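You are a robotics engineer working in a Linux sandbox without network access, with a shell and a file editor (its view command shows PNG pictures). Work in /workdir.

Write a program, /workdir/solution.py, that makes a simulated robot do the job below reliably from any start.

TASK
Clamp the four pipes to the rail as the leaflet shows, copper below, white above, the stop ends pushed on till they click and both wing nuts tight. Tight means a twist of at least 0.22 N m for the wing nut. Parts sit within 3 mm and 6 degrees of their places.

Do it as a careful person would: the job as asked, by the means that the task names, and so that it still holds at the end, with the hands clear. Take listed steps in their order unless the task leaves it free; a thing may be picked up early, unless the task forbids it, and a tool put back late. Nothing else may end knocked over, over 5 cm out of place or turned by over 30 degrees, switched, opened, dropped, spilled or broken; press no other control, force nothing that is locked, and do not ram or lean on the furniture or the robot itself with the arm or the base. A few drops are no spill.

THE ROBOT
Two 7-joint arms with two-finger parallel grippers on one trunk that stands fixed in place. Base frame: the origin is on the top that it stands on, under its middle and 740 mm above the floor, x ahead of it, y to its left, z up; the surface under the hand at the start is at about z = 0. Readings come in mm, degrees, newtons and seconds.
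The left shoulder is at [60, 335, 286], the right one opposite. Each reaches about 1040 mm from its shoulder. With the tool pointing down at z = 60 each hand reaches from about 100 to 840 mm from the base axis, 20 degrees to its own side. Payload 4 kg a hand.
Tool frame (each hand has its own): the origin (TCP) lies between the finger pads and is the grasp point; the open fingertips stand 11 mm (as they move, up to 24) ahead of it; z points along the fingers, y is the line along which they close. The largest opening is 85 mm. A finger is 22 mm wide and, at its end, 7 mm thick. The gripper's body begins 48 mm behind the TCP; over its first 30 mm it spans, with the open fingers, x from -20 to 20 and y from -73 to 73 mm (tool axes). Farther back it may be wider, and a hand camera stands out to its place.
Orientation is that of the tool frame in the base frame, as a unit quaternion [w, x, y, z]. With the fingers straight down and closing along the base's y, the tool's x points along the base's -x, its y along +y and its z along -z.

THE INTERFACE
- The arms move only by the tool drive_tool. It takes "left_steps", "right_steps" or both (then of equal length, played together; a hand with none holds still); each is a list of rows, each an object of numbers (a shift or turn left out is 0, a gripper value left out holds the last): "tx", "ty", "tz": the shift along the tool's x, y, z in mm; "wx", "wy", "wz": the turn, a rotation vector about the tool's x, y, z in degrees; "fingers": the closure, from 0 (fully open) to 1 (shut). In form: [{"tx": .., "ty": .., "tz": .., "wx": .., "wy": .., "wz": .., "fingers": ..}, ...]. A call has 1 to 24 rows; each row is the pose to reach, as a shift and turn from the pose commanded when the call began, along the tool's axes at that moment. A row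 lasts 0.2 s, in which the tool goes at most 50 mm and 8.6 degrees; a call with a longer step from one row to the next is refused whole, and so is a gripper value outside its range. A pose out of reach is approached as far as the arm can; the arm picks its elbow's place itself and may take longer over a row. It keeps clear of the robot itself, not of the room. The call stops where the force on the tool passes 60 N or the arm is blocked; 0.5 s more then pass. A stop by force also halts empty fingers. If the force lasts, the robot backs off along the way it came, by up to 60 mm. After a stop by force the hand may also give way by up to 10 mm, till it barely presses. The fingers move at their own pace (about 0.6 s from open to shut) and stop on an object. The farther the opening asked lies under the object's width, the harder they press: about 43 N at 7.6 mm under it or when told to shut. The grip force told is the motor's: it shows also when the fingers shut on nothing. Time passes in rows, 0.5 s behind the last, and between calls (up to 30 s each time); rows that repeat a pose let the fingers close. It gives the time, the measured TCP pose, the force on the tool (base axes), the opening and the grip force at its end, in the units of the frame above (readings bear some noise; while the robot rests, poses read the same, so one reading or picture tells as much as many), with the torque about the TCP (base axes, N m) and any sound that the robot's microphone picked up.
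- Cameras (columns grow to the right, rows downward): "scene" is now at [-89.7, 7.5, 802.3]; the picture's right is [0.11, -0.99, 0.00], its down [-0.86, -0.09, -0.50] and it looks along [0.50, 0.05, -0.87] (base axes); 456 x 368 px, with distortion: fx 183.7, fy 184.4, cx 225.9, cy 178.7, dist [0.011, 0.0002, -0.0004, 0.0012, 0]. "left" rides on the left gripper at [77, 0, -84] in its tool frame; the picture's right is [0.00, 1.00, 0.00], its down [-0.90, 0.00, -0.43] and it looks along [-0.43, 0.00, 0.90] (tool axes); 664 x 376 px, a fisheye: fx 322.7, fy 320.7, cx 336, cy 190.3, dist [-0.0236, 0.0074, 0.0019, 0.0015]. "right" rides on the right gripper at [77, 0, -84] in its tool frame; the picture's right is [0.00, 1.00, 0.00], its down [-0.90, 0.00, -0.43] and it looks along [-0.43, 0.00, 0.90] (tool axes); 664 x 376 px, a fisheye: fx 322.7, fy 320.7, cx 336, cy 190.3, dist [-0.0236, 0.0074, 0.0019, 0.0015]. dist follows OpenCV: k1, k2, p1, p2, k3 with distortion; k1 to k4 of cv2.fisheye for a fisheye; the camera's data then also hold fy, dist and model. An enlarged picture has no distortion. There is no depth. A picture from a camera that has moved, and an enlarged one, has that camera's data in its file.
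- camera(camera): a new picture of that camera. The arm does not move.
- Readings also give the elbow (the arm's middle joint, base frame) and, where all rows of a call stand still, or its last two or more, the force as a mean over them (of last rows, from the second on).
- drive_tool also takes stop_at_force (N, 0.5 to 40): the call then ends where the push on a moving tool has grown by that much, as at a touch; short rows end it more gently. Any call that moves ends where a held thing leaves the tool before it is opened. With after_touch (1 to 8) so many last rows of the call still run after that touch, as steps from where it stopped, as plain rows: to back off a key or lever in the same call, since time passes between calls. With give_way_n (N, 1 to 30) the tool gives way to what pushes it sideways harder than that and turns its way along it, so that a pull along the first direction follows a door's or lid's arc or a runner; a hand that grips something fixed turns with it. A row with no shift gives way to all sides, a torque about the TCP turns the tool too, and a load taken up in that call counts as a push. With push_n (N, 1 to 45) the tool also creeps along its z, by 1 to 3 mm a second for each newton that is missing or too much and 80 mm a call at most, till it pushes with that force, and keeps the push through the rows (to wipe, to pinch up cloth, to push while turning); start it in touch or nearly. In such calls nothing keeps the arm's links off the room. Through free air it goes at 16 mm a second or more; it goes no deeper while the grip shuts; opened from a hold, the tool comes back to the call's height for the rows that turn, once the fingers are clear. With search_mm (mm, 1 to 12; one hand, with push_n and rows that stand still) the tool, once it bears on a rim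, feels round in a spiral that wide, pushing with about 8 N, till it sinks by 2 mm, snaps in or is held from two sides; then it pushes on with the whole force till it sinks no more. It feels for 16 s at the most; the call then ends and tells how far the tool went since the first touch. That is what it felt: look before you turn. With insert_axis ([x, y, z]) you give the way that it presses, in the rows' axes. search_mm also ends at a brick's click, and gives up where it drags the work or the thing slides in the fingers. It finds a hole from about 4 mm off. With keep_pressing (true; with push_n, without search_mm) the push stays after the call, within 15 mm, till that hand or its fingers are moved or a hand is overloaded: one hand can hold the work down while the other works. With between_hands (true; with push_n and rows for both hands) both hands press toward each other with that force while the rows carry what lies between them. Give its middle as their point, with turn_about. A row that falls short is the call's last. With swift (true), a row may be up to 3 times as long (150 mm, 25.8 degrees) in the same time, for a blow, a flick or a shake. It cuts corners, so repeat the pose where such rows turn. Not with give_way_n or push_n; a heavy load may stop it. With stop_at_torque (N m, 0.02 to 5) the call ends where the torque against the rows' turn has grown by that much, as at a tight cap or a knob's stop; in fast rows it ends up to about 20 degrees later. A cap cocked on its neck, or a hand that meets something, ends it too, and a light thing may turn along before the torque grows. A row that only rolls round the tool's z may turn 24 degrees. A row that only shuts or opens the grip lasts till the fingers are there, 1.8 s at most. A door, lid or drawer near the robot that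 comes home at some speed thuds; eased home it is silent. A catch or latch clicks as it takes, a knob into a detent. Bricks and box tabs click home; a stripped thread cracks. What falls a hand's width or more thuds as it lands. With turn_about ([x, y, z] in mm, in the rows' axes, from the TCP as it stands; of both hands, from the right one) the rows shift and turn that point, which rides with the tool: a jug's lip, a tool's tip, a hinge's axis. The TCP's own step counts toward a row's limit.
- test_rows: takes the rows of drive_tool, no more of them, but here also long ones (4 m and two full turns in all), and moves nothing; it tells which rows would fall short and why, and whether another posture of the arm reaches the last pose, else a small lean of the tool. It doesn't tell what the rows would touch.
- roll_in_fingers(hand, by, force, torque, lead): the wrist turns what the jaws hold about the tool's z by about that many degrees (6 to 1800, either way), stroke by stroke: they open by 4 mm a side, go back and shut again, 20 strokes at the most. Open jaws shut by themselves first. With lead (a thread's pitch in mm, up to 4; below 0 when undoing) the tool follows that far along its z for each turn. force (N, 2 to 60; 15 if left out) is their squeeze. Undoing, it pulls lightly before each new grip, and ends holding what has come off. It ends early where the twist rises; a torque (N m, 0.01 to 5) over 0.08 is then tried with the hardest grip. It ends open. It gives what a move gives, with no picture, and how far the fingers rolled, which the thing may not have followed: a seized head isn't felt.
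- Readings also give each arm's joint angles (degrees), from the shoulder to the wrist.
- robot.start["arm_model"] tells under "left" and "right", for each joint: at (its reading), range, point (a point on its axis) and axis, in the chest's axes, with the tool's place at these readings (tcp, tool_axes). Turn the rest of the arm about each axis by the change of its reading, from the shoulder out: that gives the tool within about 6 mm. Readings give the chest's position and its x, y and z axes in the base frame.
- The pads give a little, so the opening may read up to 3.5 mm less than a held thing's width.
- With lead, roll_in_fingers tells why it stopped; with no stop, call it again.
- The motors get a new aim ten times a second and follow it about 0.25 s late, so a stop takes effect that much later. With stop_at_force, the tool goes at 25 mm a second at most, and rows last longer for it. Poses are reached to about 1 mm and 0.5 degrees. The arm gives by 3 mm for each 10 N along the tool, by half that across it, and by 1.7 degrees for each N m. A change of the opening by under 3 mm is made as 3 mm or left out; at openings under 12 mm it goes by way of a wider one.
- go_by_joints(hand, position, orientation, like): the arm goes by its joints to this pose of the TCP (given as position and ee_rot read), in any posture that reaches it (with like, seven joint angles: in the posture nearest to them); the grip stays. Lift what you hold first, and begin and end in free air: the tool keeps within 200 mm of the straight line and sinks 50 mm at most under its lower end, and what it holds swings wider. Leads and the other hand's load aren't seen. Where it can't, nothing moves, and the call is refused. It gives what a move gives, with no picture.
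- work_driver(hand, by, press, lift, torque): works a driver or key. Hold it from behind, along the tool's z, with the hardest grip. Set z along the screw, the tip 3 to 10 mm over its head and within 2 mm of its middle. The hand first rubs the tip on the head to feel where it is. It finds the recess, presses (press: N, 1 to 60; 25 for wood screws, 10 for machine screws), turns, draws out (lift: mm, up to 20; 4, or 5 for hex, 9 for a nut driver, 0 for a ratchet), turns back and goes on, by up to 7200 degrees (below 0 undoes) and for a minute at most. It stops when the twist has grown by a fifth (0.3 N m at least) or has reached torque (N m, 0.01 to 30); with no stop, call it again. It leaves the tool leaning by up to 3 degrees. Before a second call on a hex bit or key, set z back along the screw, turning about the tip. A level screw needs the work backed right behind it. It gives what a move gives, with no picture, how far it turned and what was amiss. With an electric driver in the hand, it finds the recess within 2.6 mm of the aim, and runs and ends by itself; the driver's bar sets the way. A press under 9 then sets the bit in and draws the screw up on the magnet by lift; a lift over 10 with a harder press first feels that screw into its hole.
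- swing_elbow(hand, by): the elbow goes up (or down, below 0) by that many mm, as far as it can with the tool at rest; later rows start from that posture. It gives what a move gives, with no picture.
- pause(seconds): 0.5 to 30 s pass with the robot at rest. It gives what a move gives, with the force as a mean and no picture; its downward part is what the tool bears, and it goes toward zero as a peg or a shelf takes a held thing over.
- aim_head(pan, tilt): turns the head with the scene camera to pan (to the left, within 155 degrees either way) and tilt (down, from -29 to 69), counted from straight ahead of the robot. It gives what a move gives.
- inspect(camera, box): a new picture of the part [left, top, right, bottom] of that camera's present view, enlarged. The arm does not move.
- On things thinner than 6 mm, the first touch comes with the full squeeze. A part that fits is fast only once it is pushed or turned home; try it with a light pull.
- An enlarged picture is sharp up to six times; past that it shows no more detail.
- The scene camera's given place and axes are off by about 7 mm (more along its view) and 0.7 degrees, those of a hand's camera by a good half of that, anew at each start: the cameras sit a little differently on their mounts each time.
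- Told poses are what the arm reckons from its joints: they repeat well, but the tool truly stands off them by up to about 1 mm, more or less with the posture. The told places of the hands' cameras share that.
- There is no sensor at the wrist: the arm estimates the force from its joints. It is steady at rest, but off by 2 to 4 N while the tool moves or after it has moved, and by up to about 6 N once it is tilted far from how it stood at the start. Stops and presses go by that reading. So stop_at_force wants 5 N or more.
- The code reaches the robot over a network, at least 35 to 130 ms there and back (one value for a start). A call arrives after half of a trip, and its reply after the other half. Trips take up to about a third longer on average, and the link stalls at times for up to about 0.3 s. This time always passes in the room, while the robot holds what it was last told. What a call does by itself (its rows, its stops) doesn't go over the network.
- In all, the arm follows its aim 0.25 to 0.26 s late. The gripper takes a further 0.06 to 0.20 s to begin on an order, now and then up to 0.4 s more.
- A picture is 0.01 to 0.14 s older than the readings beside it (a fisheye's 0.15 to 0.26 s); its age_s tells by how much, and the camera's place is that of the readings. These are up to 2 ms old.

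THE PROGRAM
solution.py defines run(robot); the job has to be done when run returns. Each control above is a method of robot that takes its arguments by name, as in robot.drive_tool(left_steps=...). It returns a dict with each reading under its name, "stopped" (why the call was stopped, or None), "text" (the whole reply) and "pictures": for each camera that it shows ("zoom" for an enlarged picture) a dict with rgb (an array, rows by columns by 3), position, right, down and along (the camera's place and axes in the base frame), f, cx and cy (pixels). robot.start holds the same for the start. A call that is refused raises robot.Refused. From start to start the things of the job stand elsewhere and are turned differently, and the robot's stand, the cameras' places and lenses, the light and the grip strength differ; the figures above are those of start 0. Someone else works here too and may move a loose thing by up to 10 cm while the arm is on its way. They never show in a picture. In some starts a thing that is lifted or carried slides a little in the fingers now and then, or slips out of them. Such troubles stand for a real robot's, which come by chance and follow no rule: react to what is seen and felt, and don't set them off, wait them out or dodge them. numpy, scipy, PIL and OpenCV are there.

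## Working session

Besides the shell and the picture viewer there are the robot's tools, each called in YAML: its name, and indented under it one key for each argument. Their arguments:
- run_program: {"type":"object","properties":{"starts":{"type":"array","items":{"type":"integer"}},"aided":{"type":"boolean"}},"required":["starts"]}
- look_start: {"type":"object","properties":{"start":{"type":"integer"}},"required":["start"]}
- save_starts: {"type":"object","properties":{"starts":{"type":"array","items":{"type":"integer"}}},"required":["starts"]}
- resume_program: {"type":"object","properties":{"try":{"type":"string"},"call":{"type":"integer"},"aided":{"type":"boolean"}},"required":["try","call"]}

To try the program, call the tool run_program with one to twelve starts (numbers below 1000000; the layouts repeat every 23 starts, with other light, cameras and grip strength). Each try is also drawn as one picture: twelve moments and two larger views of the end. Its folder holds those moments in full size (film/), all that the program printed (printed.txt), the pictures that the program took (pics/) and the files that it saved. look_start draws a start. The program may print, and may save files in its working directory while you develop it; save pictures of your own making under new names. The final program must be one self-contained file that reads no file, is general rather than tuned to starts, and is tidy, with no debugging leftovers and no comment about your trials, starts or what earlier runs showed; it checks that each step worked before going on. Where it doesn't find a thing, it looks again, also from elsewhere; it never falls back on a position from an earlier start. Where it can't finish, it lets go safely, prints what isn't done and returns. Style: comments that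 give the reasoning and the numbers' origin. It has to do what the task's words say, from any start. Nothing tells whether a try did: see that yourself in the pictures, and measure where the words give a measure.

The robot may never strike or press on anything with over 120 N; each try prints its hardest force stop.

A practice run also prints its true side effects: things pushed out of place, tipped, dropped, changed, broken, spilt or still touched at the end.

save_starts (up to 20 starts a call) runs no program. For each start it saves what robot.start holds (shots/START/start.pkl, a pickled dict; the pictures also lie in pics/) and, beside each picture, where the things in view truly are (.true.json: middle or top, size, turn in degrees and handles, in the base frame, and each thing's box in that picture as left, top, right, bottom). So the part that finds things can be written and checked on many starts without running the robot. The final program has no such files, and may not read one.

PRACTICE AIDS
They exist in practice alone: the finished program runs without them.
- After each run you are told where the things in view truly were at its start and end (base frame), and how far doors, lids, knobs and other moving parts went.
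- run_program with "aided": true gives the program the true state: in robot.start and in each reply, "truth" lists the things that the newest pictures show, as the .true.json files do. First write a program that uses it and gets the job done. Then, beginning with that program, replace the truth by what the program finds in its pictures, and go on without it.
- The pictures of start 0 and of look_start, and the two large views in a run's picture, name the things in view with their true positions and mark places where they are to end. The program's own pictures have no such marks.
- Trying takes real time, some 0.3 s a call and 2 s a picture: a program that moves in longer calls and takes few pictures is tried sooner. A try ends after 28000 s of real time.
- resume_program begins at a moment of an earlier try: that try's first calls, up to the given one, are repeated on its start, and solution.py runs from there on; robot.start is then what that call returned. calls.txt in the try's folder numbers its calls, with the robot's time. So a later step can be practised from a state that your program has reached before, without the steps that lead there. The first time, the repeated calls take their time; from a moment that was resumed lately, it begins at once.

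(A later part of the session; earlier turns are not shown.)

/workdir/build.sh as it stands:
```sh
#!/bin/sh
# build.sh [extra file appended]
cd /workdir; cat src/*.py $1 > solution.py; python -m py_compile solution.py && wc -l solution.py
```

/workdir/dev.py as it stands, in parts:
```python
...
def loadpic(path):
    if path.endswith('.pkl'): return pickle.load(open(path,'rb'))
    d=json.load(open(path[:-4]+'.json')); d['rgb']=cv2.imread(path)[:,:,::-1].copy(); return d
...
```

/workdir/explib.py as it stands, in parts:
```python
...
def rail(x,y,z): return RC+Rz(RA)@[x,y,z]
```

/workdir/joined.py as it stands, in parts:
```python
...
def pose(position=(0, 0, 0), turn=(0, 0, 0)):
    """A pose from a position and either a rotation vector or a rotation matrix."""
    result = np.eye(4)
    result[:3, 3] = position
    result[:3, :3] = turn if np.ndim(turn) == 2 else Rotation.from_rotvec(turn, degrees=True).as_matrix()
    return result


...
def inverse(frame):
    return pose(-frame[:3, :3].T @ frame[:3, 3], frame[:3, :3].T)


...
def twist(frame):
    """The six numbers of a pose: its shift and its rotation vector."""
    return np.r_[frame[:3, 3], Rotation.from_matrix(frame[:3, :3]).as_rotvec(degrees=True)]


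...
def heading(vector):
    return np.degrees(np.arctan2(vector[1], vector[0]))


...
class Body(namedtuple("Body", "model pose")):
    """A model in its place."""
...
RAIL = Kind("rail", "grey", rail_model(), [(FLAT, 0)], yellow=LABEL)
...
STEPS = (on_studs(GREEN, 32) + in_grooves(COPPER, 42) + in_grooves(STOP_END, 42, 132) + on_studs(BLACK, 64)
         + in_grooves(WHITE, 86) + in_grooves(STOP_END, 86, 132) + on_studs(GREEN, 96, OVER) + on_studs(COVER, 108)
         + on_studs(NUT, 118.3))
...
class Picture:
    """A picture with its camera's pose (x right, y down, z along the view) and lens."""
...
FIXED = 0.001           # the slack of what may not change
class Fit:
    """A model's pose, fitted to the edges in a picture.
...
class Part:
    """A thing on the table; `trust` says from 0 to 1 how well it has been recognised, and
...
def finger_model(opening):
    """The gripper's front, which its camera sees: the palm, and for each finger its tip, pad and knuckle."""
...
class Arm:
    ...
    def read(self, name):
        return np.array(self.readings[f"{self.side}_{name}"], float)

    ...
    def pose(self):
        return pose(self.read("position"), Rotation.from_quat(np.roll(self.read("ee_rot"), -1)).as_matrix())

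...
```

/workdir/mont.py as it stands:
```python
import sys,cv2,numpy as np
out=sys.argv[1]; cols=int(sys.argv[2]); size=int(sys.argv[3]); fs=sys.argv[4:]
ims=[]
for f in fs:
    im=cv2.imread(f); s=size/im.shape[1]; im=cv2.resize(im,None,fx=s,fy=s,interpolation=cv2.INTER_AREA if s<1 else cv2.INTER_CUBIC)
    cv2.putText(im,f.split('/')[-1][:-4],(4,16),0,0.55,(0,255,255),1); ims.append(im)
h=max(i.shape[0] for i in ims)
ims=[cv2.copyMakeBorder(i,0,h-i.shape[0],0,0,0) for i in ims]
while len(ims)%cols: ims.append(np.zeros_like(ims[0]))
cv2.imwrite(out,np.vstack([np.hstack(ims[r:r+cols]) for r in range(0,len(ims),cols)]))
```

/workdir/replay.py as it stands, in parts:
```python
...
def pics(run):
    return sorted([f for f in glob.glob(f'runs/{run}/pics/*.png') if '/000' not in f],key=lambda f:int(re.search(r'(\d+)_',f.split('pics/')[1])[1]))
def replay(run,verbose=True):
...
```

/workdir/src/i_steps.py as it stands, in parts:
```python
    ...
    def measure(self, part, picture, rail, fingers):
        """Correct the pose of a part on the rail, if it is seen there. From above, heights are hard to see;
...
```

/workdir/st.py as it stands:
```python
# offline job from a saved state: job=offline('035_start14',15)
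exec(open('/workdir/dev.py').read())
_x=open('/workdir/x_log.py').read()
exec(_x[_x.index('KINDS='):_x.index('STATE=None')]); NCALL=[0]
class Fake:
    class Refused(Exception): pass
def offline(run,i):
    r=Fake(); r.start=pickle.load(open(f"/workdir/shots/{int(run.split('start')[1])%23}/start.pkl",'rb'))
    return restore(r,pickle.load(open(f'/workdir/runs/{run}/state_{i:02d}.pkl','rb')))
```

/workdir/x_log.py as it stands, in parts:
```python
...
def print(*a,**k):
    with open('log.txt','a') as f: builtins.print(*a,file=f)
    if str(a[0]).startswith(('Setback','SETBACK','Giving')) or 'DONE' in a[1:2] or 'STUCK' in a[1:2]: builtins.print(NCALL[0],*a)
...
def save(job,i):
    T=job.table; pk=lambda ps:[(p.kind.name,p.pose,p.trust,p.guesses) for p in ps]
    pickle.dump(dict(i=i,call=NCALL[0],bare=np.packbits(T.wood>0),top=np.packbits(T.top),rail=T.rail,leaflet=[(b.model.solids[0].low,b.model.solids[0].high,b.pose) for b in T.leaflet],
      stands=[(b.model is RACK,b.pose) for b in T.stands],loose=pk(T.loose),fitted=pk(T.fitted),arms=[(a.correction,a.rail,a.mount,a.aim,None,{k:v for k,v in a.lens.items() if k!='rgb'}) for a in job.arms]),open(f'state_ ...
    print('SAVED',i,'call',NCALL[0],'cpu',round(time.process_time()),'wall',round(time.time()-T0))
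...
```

```bash
cd /workdir && tail -12 runs/054_start23014/calls.txt && sed -n 1,60p src/a_head.py && cat pipepos.py | head -40
```

```text
839 1374.0 s drive_tool
840 1376.6 s drive_tool
841 1377.6 s drive_tool
842 1378.6 s drive_tool
843 1379.8 s drive_tool
844 1381.3 s drive_tool
845 1384.3 s swing_elbow
846 1384.5 s test_rows
847 1387.7 s drive_tool
848 1387.8 s inspect
849 1388.3 s test_rows
850 1392.2 s drive_tool
"""Clamp four pipes to the rail, in the ten steps of the leaflet.

Each hand camera is first calibrated on the rail. Loose parts are found by colour and
outline, and measured by fitting the edges of their models to enlarged pictures. A part
that lies the wrong way up is turned in quarter turns on the table before it is fitted.
Every step is checked by touch, sound or sight, and tried again if it went wrong.

Units are mm, degrees and newtons. A pose is a 4 x 4 matrix in the base frame.
"""
import contextlib
import copy
import functools
import itertools
from collections import namedtuple

import cv2
import numpy as np
from scipy.ndimage import gaussian_filter
from scipy.optimize import least_squares
from scipy.spatial.transform import Rotation


class Setback(Exception):
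    """A step went wrong in a way that another try may mend."""


class OutOfReach(Setback):
    """An arm has no way to a pose; it hasn't moved."""


class Hopeless(Exception):
    """A step can't be done."""


# ---------------------------------------------------------------------------- geometry

X, Y, Z = np.eye(3)


def pose(position=(0, 0, 0), turn=(0, 0, 0)):
    """A pose from a position and either a rotation vector or a rotation matrix."""
    result = np.eye(4)
    result[:3, 3] = position
    result[:3, :3] = turn if np.ndim(turn) == 2 else Rotation.from_rotvec(turn, degrees=True).as_matrix()
    return result


def shift(x=0.0, y=0.0, z=0.0):
    return pose((x, y, z))


def spin(axis, angle):
    return pose(turn=axis * float(angle))


def inverse(frame):
    return pose(-frame[:3, :3].T @ frame[:3, 3], frame[:3, :3].T)


def apply(frame, points):
# pipepos.py run : axial places of the white pipes in all review pictures
exec(open('/workdir/replay.py').read().split("if __name__")[0])
run=sys.argv[1]; j=replay(run,False)
for f in pics(run):
    n=int(re.search(r'(\d+)_',f.split('pics/')[1])[1])
    if 'zoom' not in f or n<int(sys.argv[2]): continue
    d=loadpic(f)
    if d['position'][2]<315: continue
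    best=None
    for a in j.arms:
        p=Picture(d,a.correction); asm=[Body(k.model,a.rail@g) for k,g in STEPS[:12]]
        r=Fit(p,RAIL.model,a.rail,a.rail,[1.5,1.5,.5,FIXED,FIXED,.3],asm)
        if best is None or r.support>best[0].support: best=r,p,a
    r,p,a=best; out=[]
    for i in (8,9,10,11):
        k,g=STEPS[i]; scr=[Body(kk.model,r.pose@gg) for ii,(kk,gg) in enumerate(STEPS[:16]) if ii!=i]+[Body(RAIL.model,r.pose)]
        ft=Fit(p,k.model,r.pose@g,r.pose@g,[15,1,FIXED,FIXED,FIXED,.3],scr,grid(span(30,1),[0],[0],[0],[0],[0]))
        out.append((round(float(ft.change[0]),1),round(float(ft.support),2)))
    print(n,a.side,round(float(r.support),2),out)
```

```bash
cd /workdir && cat > mk18.py <<'EOF'
# mk18.py run call : state 18 of a final-build run; nuts' wings measured on its last zoom picture
exec(open('/workdir/replay.py').read().split("if __name__")[0])
import time; T0=0
run,call=sys.argv[1],int(sys.argv[2]); j=replay(run,False); T=j.table
T.fitted=[Part(k,g) for k,g in STEPS]; T.loose=[]
f=[f for f in pics(run) if 'zoom' in f][-1]; d=loadpic(f); print(f)
best=None
for a in j.arms:
    p=Picture(d,a.correction); asm=[Body(k.model,a.rail@g) for k,g in STEPS[:16]]
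    r=Fit(p,RAIL.model,a.rail,a.rail,[1.5,1.5,.5,FIXED,FIXED,.3],asm)
    if best is None or r.support>best[0].support: best=r,p,a
r,p,a=best; fin=Body(finger_model(85),p.told@inverse(a.mount))
log=lambda *a,**k:None
for n,(k,g) in zip(T.fitted[-2:],STEPS[-2:]):
    print(j.measure(n,p,r.pose,fin),twist(n.pose)); n.pose=pose(g[:3,3],Z*heading(n.pose[:3,0]))
for a in j.arms: a.aim=None
NCALL[0]=call; os.chdir(f'runs/{run}'); save(j,18)
EOF
python mk18.py 054_start23014 848
```

```text
runs/054_start23014/pics/907_zoom.png
True [ -84.97   -0.52  117.86    0.      0.   -157.6 ]
True [  84.62    0.9   120.1     0.      0.   -150.13]
SAVED 18 call 848 cpu 31 wall 1798616096
```

```bash
cd /workdir && python rs2.py 18 054_start23014
```

```text
2507 solution.py
054_start23014 call 848
```

resume_program:
  try: "054_start23014"
  call: 848
  aided: true

```text
start 23014: the program ran to its end; ended at 1541 s after 85 calls; force stops 0; side effects: none; picture: runs/056_start23014/film.png
truly, at the start (base frame, mm): green clamp half middle [316.0, 119.0, 10.0], turned 108.0 degrees; black middle clamp middle [272.0, -125.0, 22.0], turned -5.0 degrees; green clamp half middle [172.0, -7.0, 10.0], turned 108.0 degrees; clamp cover plate middle [210.0, 245.0, 16.0], turned 137.0 degrees; green clamp half middle [535.0, -16.0, 10.0], turned 36.0 degrees; black middle clamp middle [434.0, 240.0, 22.0], turned -124.0 degrees; green clamp half middle [49.0, 106.0, 10.0], turned 123.0 degrees; clamp cover plate middle [160.0, 291.0, 16.0], turned 137.0 degrees; copper pipe length middle [612.0, -227.0, 25.0], turned 123.0 degrees; copper pipe length middle [645.0, -277.0, 25.0], turned 123.0 degrees; white pipe length middle [678.0, -327.0, 25.0], turned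 123.0 degrees; white pipe length middle [711.0, -377.0, 25.0], turned 123.0 degrees; wing nut middle [624.0, -68.0, 9.0], turned -31.0 degrees; wing nut middle [644.0, -11.0, 9.0], turned -52.0 degrees; pipe stop end middle [564.0, -143.0, 14.0], turned -68.0 degrees; pipe stop end middle [754.0, -116.0, 14.0], turned 98.0 degrees
truly, at the end (base frame, mm): green clamp half middle [357.0, -18.0, 32.0], turned 135.0 degrees; black middle clamp middle [357.0, -18.0, 64.0], turned -45.0 degrees; green clamp half middle [357.0, -17.0, 96.0], turned 135.0 degrees; clamp cover plate middle [478.0, -138.0, 108.0], turned 135.0 degrees; green clamp half middle [478.0, -138.0, 32.0], turned 135.0 degrees; black middle clamp middle [477.0, -138.0, 64.0], turned 135.0 degrees; green clamp half middle [478.0, -138.0, 96.0], turned 135.0 degrees; clamp cover plate middle [356.0, -17.0, 108.0], turned 136.0 degrees; copper pipe length middle [434.0, -59.0, 42.0], turned 45.0 degrees; copper pipe length middle [400.0, -95.0, 42.0], turned 45.0 degrees; white pipe length middle [436.0, -61.0, 86.0], turned 45.0 degrees; white pipe length middle [400.0, -96.0, 86.0], turned 45.0 degrees; wing nut middle [357.0, -18.0, 121.0], turned 176.0 degrees; wing nut middle [477.0, -138.0, 121.0], turned 157.0 degrees; pipe stop end middle [341.0, 34.0, 42.0], turned -135.0 degrees; pipe stop end middle [342.0, 32.0, 86.0], turned -135.0 degrees
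933 [933 1540s] DONE
```

```bash
cd /workdir && cut -c1-260 runs/056_start23014/log.txt | head -120
```

```text
SAVED 18 call 848 cpu 1 wall 1310
[850 1388s] TRUTH [('black ', 357, -18, 64, -44, 0), ('black ', 477, -138, 64, 135, 0), ('clamp ', 356, -17, 108, 136, 0), ('clamp ', 478, -138, 108, 135, 0), ('copper', 400, -95, 42, 45, 90), ('copper', 434, -59, 42, 45, 90), ('green ', 357, -18, 32, 135, 0),
[851 1389s] review stop end 0.71 0.97 [ 0.8   0.88 -0.   -0.    0.   -0.03]
[851 1389s] review stop end 0.77 0.89 [ 0.59  0.69 -0.   -0.    0.    0.09]
[851 1389s] review stop end 0.67 0.95 [ 2.99  0.95 -0.    0.    0.   -0.31]
[851 1389s] review stop end 0.77 0.97 [ 8.78  0.77 -0.   -0.    0.    0.11]
[851 1389s] review cover 0.54 0.84 [-0.26 -0.64 -0.23 -0.01 -0.11  0.17]
[851 1389s] review cover 0.67 0.86 [ 1.63  0.45 -0.42  0.59  0.06  1.77]
[856 1398s] TRUTH [('pipe s', 340, 35, 86, 0, 90)] [2.5, -1.3, 0.1] [-2.9, 1.8, 0.1]
[878 1445s] TRUTH [('white ', 400, -96, 86, 45, 90)] [1.4, -0.2, -1.3] [-2.5, 2.2, -0.5]
[884 1458s] TRUTH [('black ', 357, -18, 64, -45, 0), ('pipe s', 342, 32, 86, 0, 90), ('white ', 436, -61, 86, 45, 90)] [1.5, -0.2, -1.3] [-2.9, 2.3, 1.0]
[899 1491s]   stroke 2.3 126.5 -0.01 -0.12 17 [-1.8  2.   1.2] [-0.33 -0.47  0.38] [ 224. -159.  634.]
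[900 1492s]      0.0 [-0.29 -0.39  0.81] 0.0
[914 1518s]   stroke 61.81 158.4 -0.71 -0.12 17 [-1.9  0.8  2.2] [-0.11 -0.46  0.27] [ 178. -168.  656.]
[915 1519s]      57.81 [-0.04 -0.52  0.43] 0.0
[916 1520s]      53.81 [-0.26 -0.49  0.27] 0.0
[917 1521s]      49.81 [-0.2  -0.5   0.36] 0.0
[918 1522s]      45.81 [-0.02 -0.42  0.21] 0.0
[919 1523s]      41.81 [-0.22 -0.4   0.37] 0.0
[920 1524s]      37.81 [-0.42 -0.37  0.19] 0.0
[921 1525s]      33.81 [-0.04 -0.54  0.28] 0.0
[922 1526s]      29.81 [-0.19 -0.45 -0.08] 0.0
[923 1527s]      25.81 [-0.41 -0.32 -0.03] 0.0
[924 1528s]      21.81 [-0.43 -0.44  0.12] 0.0
[925 1529s]      17.81 [-0.32 -0.48  0.5 ] 0.0
[926 1530s]      13.81 [-0.37 -0.24  0.58] 0.0
[931 1536s] review stop end 0.84 0.93 [ 0.86  0.25 -0.    0.    0.   -0.06]
[931 1536s] review stop end 0.71 0.97 [ 0.83  0.5   0.   -0.    0.   -0.  ]
[931 1536s] review stop end 0.84 0.96 [-3.9   0.03 -0.    0.    0.   -0.1 ]
[931 1536s] review stop end 0.83 1.0 [-9.55  0.11 -0.   -0.    0.    0.1 ]
[931 1536s] review cover 0.68 0.95 [-0.42  0.23 -0.    0.21  0.01 -0.39]
[931 1536s] review cover 0.66 0.86 [-0.05 -0.05 -0.11  0.02 -0.03 -0.55]
[933 1540s] DONE
```

View /workdir/runs/056_start23014/film.png

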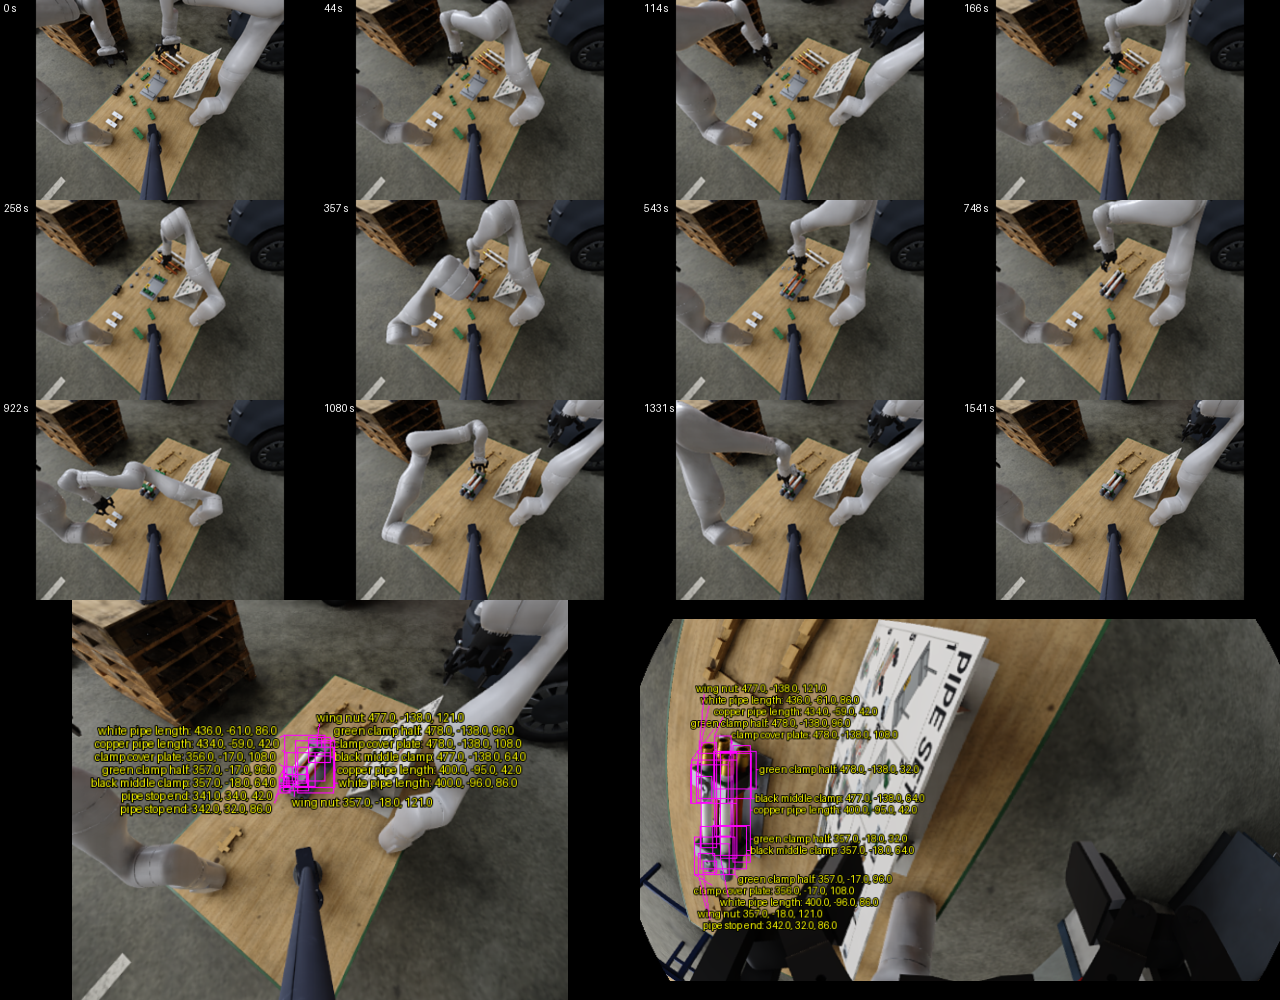

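```bash
cd /workdir && python final.py; wc -l solution.py; grep -n "log(\|keep_sighting\|pickle\|open(" solution.py | head; md5sum solution.py; cp -r src src_057; cp solution.py final_057.py
```

```text
LOCAL edges eye
UNDEFINED set() 2387 lines
2387 solution.py
453:    return np.log(colours + 20) @ np.float32([[1 / 3, 2, 0], [1 / 3, -2, 2], [1 / 3, 0, -2]])
491:    before, here, after = (np.log(rise[rows, best + k] + 0.1) for k in range(3))
608:    logs = np.log(picture.blurred(0.6) + 8)
b077120962486056e7349ed4040a12c7  solution.py
```

run_program:
  starts: [23018,23019,23020,23021,23022,23001,23002]

```text
start 23018: the program ran to its end; ended at 1470 s after 866 calls; force stops 0; side effects: none; picture: runs/057_start23018/film.png
truly, at the start (base frame, mm): green clamp half middle [285.0, 108.0, 10.0], turned 124.0 degrees; black middle clamp middle [98.0, -147.0, 22.0], turned 144.0 degrees; green clamp half middle [143.0, 18.0, 10.0], turned 137.0 degrees; clamp cover plate middle [170.0, 184.0, 16.0], turned 137.0 degrees; green clamp half middle [454.0, -43.0, 10.0], turned -49.0 degrees; black middle clamp middle [-53.0, 144.0, 22.0], turned 11.0 degrees; green clamp half middle [85.0, 68.0, 10.0], turned 124.0 degrees; clamp cover plate middle [120.0, 230.0, 16.0], turned 137.0 degrees; copper pipe length middle [528.0, -292.0, 25.0], turned 136.0 degrees; copper pipe length middle [571.0, -333.0, 25.0], turned 136.0 degrees; white pipe length middle [615.0, -375.0, 25.0], turned 136.0 degrees; white pipe length middle [658.0, -416.0, 25.0], turned 136.0 degrees; wing nut middle [520.0, -57.0, 9.0], turned 20.0 degrees; wing nut middle [246.0, 222.0, 9.0], turned 146.0 degrees; pipe stop end middle [408.0, 75.0, 14.0], turned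 93.0 degrees; pipe stop end middle [554.0, -135.0, 14.0], turned 111.0 degrees
truly, at the end (base frame, mm): green clamp half middle [407.0, -209.0, 32.0], turned -45.0 degrees; black middle clamp middle [407.0, -209.0, 64.0], turned 135.0 degrees; green clamp half middle [406.0, -209.0, 96.0], turned 135.0 degrees; clamp cover plate middle [407.0, -208.0, 108.0], turned 135.0 degrees; green clamp half middle [287.0, -89.0, 32.0], turned -45.0 degrees; black middle clamp middle [286.0, -87.0, 64.0], turned -45.0 degrees; green clamp half middle [287.0, -88.0, 96.0], turned 135.0 degrees; clamp cover plate middle [287.0, -88.0, 108.0], turned -45.0 degrees; copper pipe length middle [329.0, -166.0, 42.0], turned 45.0 degrees; copper pipe length middle [364.0, -131.0, 42.0], turned 45.0 degrees; white pipe length middle [364.0, -131.0, 86.0], turned 45.0 degrees; white pipe length middle [329.0, -166.0, 86.0], turned 45.0 degrees; wing nut middle [407.0, -209.0, 121.0], turned -148.0 degrees; wing nut middle [286.0, -88.0, 121.0], turned 49.0 degrees; pipe stop end middle [271.0, -37.0, 86.0], turned 45.0 degrees; pipe stop end middle [236.0, -73.0, 42.0], turned -136.0 degrees
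Setback: the left hand closed to 0 mm instead of 30.

start 23019: the program ran to its end; ended at 1449 s after 865 calls; force stops 0; side effects: none; picture: runs/057_start23019/film.png
truly, at the start (base frame, mm): green clamp half middle [394.0, 121.0, 10.0], turned -62.0 degrees; black middle clamp middle [248.0, -176.0, 22.0], turned 160.0 degrees; green clamp half middle [173.0, -83.0, 10.0], turned 127.0 degrees; clamp cover plate middle [267.0, 205.0, 16.0], turned 128.0 degrees; green clamp half middle [228.0, 70.0, 10.0], turned -28.0 degrees; black middle clamp middle [319.0, 28.0, 22.0], turned 138.0 degrees; green clamp half middle [112.0, 198.0, 10.0], turned 120.0 degrees; clamp cover plate middle [225.0, 258.0, 16.0], turned 128.0 degrees; copper pipe length middle [613.0, -307.0, 25.0], turned 142.0 degrees; copper pipe length middle [660.0, -344.0, 25.0], turned 142.0 degrees; white pipe length middle [707.0, -381.0, 25.0], turned 142.0 degrees; white pipe length middle [754.0, -419.0, 25.0], turned 142.0 degrees; wing nut middle [587.0, -69.0, 9.0], turned 86.0 degrees; wing nut middle [467.0, -80.0, 9.0], turned 1.0 degrees; pipe stop end middle [359.0, -258.0, 14.0], turned 122.0 degrees; pipe stop end middle [639.0, -124.0, 14.0], turned -38.0 degrees
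truly, at the end (base frame, mm): green clamp half middle [478.0, -209.0, 32.0], turned -45.0 degrees; black middle clamp middle [357.0, -88.0, 64.0], turned 135.0 degrees; green clamp half middle [478.0, -209.0, 96.0], turned 135.0 degrees; clamp cover plate middle [477.0, -210.0, 108.0], turned 135.0 degrees; green clamp half middle [357.0, -88.0, 32.0], turned -45.0 degrees; black middle clamp middle [478.0, -209.0, 64.0], turned 135.0 degrees; green clamp half middle [358.0, -89.0, 96.0], turned -45.0 degrees; clamp cover plate middle [358.0, -89.0, 108.0], turned 136.0 degrees; copper pipe length middle [435.0, -130.0, 42.0], turned 45.0 degrees; copper pipe length middle [399.0, -166.0, 42.0], turned 45.0 degrees; white pipe length middle [435.0, -131.0, 86.0], turned 45.0 degrees; white pipe length middle [399.0, -165.0, 86.0], turned 45.0 degrees; wing nut middle [357.0, -88.0, 121.0], turned -106.0 degrees; wing nut middle [477.0, -209.0, 121.0], turned -142.0 degrees; pipe stop end middle [306.0, -72.0, 42.0], turned -135.0 degrees; pipe stop end middle [342.0, -37.0, 86.0], turned -137.0 degrees

start 23020: the program ran to its end; ended at 1715 s after 983 calls; force stops 0; side effects: none; picture: runs/057_start23020/film.png
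truly, at the start (base frame, mm): green clamp half middle [382.0, 247.0, 10.0], turned 71.0 degrees; black middle clamp middle [185.0, -67.0, 22.0], turned 105.0 degrees; green clamp half middle [128.0, 2.0, 10.0], turned 140.0 degrees; clamp cover plate middle [245.0, 225.0, 16.0], turned 138.0 degrees; green clamp half middle [271.0, 61.0, 10.0], turned 149.0 degrees; black middle clamp middle [12.0, 215.0, 22.0], turned -58.0 degrees; green clamp half middle [184.0, 131.0, 10.0], turned 122.0 degrees; clamp cover plate middle [194.0, 271.0, 16.0], turned 138.0 degrees; copper pipe length middle [688.0, -181.0, 25.0], turned 117.0 degrees; copper pipe length middle [715.0, -235.0, 25.0], turned 117.0 degrees; white pipe length middle [742.0, -289.0, 25.0], turned 117.0 degrees; white pipe length middle [769.0, -342.0, 25.0], turned 117.0 degrees; wing nut middle [449.0, 116.0, 9.0], turned 25.0 degrees; wing nut middle [527.0, 104.0, 9.0], turned 46.0 degrees; pipe stop end middle [578.0, 15.0, 14.0], turned -156.0 degrees; pipe stop end middle [509.0, -8.0, 14.0], turned -8.0 degrees
truly, at the end (base frame, mm): green clamp half middle [358.0, -17.0, 32.0], turned 135.0 degrees; black middle clamp middle [478.0, -138.0, 64.0], turned 135.0 degrees; green clamp half middle [477.0, -138.0, 96.0], turned 135.0 degrees; clamp cover plate middle [478.0, -138.0, 108.0], turned 135.0 degrees; green clamp half middle [477.0, -138.0, 32.0], turned 135.0 degrees; black middle clamp middle [358.0, -18.0, 64.0], turned -45.0 degrees; green clamp half middle [357.0, -17.0, 96.0], turned 135.0 degrees; clamp cover plate middle [357.0, -17.0, 108.0], turned 135.0 degrees; copper pipe length middle [435.0, -60.0, 42.0], turned 45.0 degrees; copper pipe length middle [400.0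, -96.0, 42.0], turned 45.0 degrees; white pipe length middle [435.0, -60.0, 86.0], turned 45.0 degrees; white pipe length middle [400.0, -95.0, 86.0], turned 45.0 degrees; wing nut middle [477.0, -138.0, 121.0], turned -152.0 degrees; wing nut middle [357.0, -18.0, 121.0], turned -125.0 degrees; pipe stop end middle [307.0, -2.0, 86.0], turned 45.0 degrees; pipe stop end middle [307.0, -2.0, 42.0], turned -135.0 degrees
Setback: the black clamp slipped out of the right hand.

start 23021: the program ran to its end; ended at 1575 s after 907 calls; force stops 0; side effects: none; picture: runs/057_start23021/film.png
truly, at the start (base frame, mm): green clamp half middle [587.0, -90.0, 10.0], turned -143.0 degrees; black middle clamp middle [442.0, 116.0, 22.0], turned 35.0 degrees; green clamp half middle [134.0, 70.0, 10.0], turned 122.0 degrees; clamp cover plate middle [264.0, 167.0, 16.0], turned 106.0 degrees; green clamp half middle [223.0, 315.0, 10.0], turned -47.0 degrees; black middle clamp middle [214.0, 43.0, 22.0], turned 139.0 degrees; green clamp half middle [71.0, 171.0, 10.0], turned 134.0 degrees; clamp cover plate middle [245.0, 233.0, 16.0], turned 106.0 degrees; copper pipe length middle [619.0, -226.0, 25.0], turned 135.0 degrees; copper pipe length middle [661.0, -268.0, 25.0], turned 135.0 degrees; white pipe length middle [704.0, -311.0, 25.0], turned 135.0 degrees; white pipe length middle [746.0, -354.0, 25.0], turned 135.0 degrees; wing nut middle [406.0, 44.0, 9.0], turned -19.0 degrees; wing nut middle [301.0, 10.0, 9.0], turned -95.0 degrees; pipe stop end middle [539.0, 0.0, 14.0], turned -70.0 degrees; pipe stop end middle [364.0, 82.0, 14.0], turned 136.0 degrees
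truly, at the end (base frame, mm): green clamp half middle [477.0, -137.0, 32.0], turned -45.0 degrees; black middle clamp middle [477.0, -138.0, 64.0], turned 135.0 degrees; green clamp half middle [477.0, -138.0, 96.0], turned 135.0 degrees; clamp cover plate middle [478.0, -138.0, 108.0], turned -45.0 degrees; green clamp half middle [357.0, -18.0, 32.0], turned -45.0 degrees; black middle clamp middle [358.0, -18.0, 64.0], turned 135.0 degrees; green clamp half middle [357.0, -18.0, 96.0], turned 135.0 degrees; clamp cover plate middle [357.0, -17.0, 108.0], turned 135.0 degrees; copper pipe length middle [434.0, -59.0, 42.0], turned 45.0 degrees; copper pipe length middle [400.0, -95.0, 42.0], turned 45.0 degrees; white pipe length middle [435.0, -60.0, 86.0], turned 45.0 degrees; white pipe length middle [399.0, -95.0, 86.0], turned 45.0 degrees; wing nut middle [477.0, -138.0, 121.0], turned -110.0 degrees; wing nut middle [357.0, -18.0, 121.0], turned 10.0 degrees; pipe stop end middle [306.0, -2.0, 41.0], turned 48.0 degrees; pipe stop end middle [341.0, 34.0, 42.0], turned 46.0 degrees

start 23022: the program ran to its end; ended at 1543 s after 876 calls; force stops 0; side effects: none; picture: runs/057_start23022/film.png
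truly, at the start (base frame, mm): green clamp half middle [365.0, 81.0, 10.0], turned -48.0 degrees; black middle clamp middle [270.0, -16.0, 22.0], turned -77.0 degrees; green clamp half middle [160.0, 101.0, 10.0], turned 135.0 degrees; clamp cover plate middle [268.0, 188.0, 16.0], turned 124.0 degrees; green clamp half middle [364.0, 167.0, 10.0], turned -46.0 degrees; black middle clamp middle [205.0, 48.0, 22.0], turned 136.0 degrees; green clamp half middle [75.0, 123.0, 10.0], turned 123.0 degrees; clamp cover plate middle [231.0, 245.0, 16.0], turned 124.0 degrees; copper pipe length middle [615.0, -336.0, 25.0], turned 139.0 degrees; copper pipe length middle [660.0, -375.0, 25.0], turned 139.0 degrees; white pipe length middle [705.0, -415.0, 25.0], turned 139.0 degrees; white pipe length middle [750.0, -454.0, 25.0], turned 139.0 degrees; wing nut middle [597.0, -95.0, 9.0], turned 145.0 degrees; wing nut middle [534.0, -32.0, 9.0], turned 143.0 degrees; pipe stop end middle [437.0, 7.0, 14.0], turned -62.0 degrees; pipe stop end middle [483.0, -328.0, 14.0], turned 46.0 degrees
truly, at the end (base frame, mm): green clamp half middle [478.0, -209.0, 32.0], turned -45.0 degrees; black middle clamp middle [478.0, -209.0, 64.0], turned 135.0 degrees; green clamp half middle [478.0, -208.0, 96.0], turned 135.0 degrees; clamp cover plate middle [479.0, -208.0, 108.0], turned 135.0 degrees; green clamp half middle [357.0, -89.0, 32.0], turned -45.0 degrees; black middle clamp middle [357.0, -88.0, 64.0], turned 135.0 degrees; green clamp half middle [357.0, -88.0, 96.0], turned 135.0 degrees; clamp cover plate middle [358.0, -88.0, 108.0], turned 135.0 degrees; copper pipe length middle [435.0, -131.0, 42.0], turned 45.0 degrees; copper pipe length middle [400.0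, -166.0, 42.0], turned 45.0 degrees; white pipe length middle [435.0, -131.0, 86.0], turned 45.0 degrees; white pipe length middle [399.0, -166.0, 86.0], turned 45.0 degrees; wing nut middle [357.0, -88.0, 121.0], turned 42.0 degrees; wing nut middle [477.0, -209.0, 121.0], turned 18.0 degrees; pipe stop end middle [342.0, -38.0, 42.0], turned -135.0 degrees; pipe stop end middle [306.0, -73.0, 42.0], turned 45.0 degrees
Setback: the right hand closed to 0 mm instead of 30.

start 23001: the program ran to its end; ended at 1594 s after 926 calls; force stops 0; side effects: none; picture: runs/057_start23001/film.png
truly, at the start (base frame, mm): green clamp half middle [285.0, 78.0, 10.0], turned -74.0 degrees; black middle clamp middle [211.0, -157.0, 22.0], turned 112.0 degrees; green clamp half middle [164.0, 93.0, 10.0], turned 121.0 degrees; clamp cover plate middle [296.0, 264.0, 16.0], turned 138.0 degrees; green clamp half middle [355.0, 185.0, 10.0], turned 145.0 degrees; black middle clamp middle [-34.0, 225.0, 22.0], turned -61.0 degrees; green clamp half middle [133.0, 227.0, 10.0], turned 116.0 degrees; clamp cover plate middle [245.0, 310.0, 16.0], turned 138.0 degrees; copper pipe length middle [642.0, -230.0, 25.0], turned 146.0 degrees; copper pipe length middle [691.0, -263.0, 25.0], turned 146.0 degrees; white pipe length middle [741.0, -297.0, 25.0], turned 146.0 degrees; white pipe length middle [790.0, -331.0, 25.0], turned 146.0 degrees; wing nut middle [619.0, -93.0, 9.0], turned -104.0 degrees; wing nut middle [388.0, 128.0, 9.0], turned -19.0 degrees; pipe stop end middle [495.0, -226.0, 14.0], turned -176.0 degrees; pipe stop end middle [520.0, 40.0, 14.0], turned -95.0 degrees
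truly, at the end (base frame, mm): green clamp half middle [357.0, -18.0, 32.0], turned -45.0 degrees; black middle clamp middle [477.0, -137.0, 64.0], turned 135.0 degrees; green clamp half middle [477.0, -137.0, 96.0], turned 135.0 degrees; clamp cover plate middle [477.0, -137.0, 108.0], turned 135.0 degrees; green clamp half middle [478.0, -137.0, 32.0], turned 135.0 degrees; black middle clamp middle [357.0, -18.0, 64.0], turned 135.0 degrees; green clamp half middle [357.0, -17.0, 96.0], turned 135.0 degrees; clamp cover plate middle [358.0, -17.0, 108.0], turned 135.0 degrees; copper pipe length middle [435.0, -60.0, 42.0], turned 45.0 degrees; copper pipe length middle [399.0, -94.0, 42.0], turned 45.0 degrees; white pipe length middle [434.0, -59.0, 86.0], turned 45.0 degrees; white pipe length middle [400.0, -95.0, 86.0], turned 45.0 degrees; wing nut middle [477.0, -138.0, 121.0], turned -100.0 degrees; wing nut middle [357.0, -18.0, 121.0], turned 160.0 degrees; pipe stop end middle [306.0, -3.0, 86.0], turned -135.0 degrees; pipe stop end middle [341.0, 33.0, 42.0], turned -135.0 degrees
Setback: the right hand closed to 0 mm instead of 30.

start 23002: the program ran to its end; ended at 1592 s after 892 calls; force stops 0; side effects: none; picture: runs/057_start23002/film.png
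truly, at the start (base frame, mm): green clamp half middle [162.0, -9.0, 10.0], turned 128.0 degrees; black middle clamp middle [235.0, -81.0, 22.0], turned -169.0 degrees; green clamp half middle [128.0, 52.0, 10.0], turned 127.0 degrees; clamp cover plate middle [279.0, 124.0, 16.0], turned 109.0 degrees; green clamp half middle [306.0, 24.0, 10.0], turned 159.0 degrees; black middle clamp middle [495.0, 77.0, 22.0], turned 9.0 degrees; green clamp half middle [100.0, 170.0, 10.0], turned 122.0 degrees; clamp cover plate middle [257.0, 188.0, 16.0], turned 109.0 degrees; copper pipe length middle [643.0, -301.0, 25.0], turned 147.0 degrees; copper pipe length middle [693.0, -335.0, 25.0], turned 147.0 degrees; white pipe length middle [743.0, -368.0, 25.0], turned 147.0 degrees; white pipe length middle [793.0, -401.0, 25.0], turned 147.0 degrees; wing nut middle [315.0, -201.0, 9.0], turned -51.0 degrees; wing nut middle [197.0, 236.0, 9.0], turned -93.0 degrees; pipe stop end middle [548.0, -250.0, 14.0], turned 134.0 degrees; pipe stop end middle [757.0, -155.0, 14.0], turned 8.0 degrees
truly, at the end (base frame, mm): green clamp half middle [357.0, -89.0, 32.0], turned 135.0 degrees; black middle clamp middle [357.0, -88.0, 64.0], turned -45.0 degrees; green clamp half middle [477.0, -208.0, 96.0], turned 134.0 degrees; clamp cover plate middle [478.0, -209.0, 108.0], turned -46.0 degrees; green clamp half middle [478.0, -209.0, 32.0], turned 135.0 degrees; black middle clamp middle [478.0, -209.0, 64.0], turned 135.0 degrees; green clamp half middle [358.0, -88.0, 96.0], turned 135.0 degrees; clamp cover plate middle [358.0, -88.0, 108.0], turned 136.0 degrees; copper pipe length middle [435.0, -131.0, 42.0], turned 45.0 degrees; copper pipe length middle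 [400.0, -166.0, 42.0], turned 45.0 degrees; white pipe length middle [435.0, -131.0, 86.0], turned 45.0 degrees; white pipe length middle [400.0, -166.0, 86.0], turned 45.0 degrees; wing nut middle [477.0, -209.0, 121.0], turned -154.0 degrees; wing nut middle [357.0, -88.0, 121.0], turned 24.0 degrees; pipe stop end middle [341.0, -38.0, 42.0], turned -135.0 degrees; pipe stop end middle [306.0, -73.0, 86.0], turned -136.0 degrees
Setback: the green clamp half slipped out of the right hand.
```

```bash
cd /workdir; md5sum solution.py; ls runs/057_start23018/film; for s in 23018 23019 23020 23021 23022 23001 23002; do ls runs/057_start$s/pics/*zoom.png | sort -t/ -k4 -n | tail -1; done > /tmp/l.txt; cat /tmp/l.txt; python mont.py m.png 3 520 $(cat /tmp/l.txt)
```

```text
b077120962486056e7349ed4040a12c7  solution.py
00_0s.png
01_39s.png
02_96s.png
03_158s.png
04_225s.png
05_347s.png
06_487s.png
07_747s.png
08_873s.png
09_1027s.png
10_1267s.png
11_1470s.png
runs/057_start23018/pics/924_zoom.png
runs/057_start23019/pics/921_zoom.png
runs/057_start23020/pics/1042_zoom.png
runs/057_start23021/pics/966_zoom.png
runs/057_start23022/pics/933_zoom.png
runs/057_start23001/pics/984_zoom.png
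runs/057_start23002/pics/951_zoom.png
```

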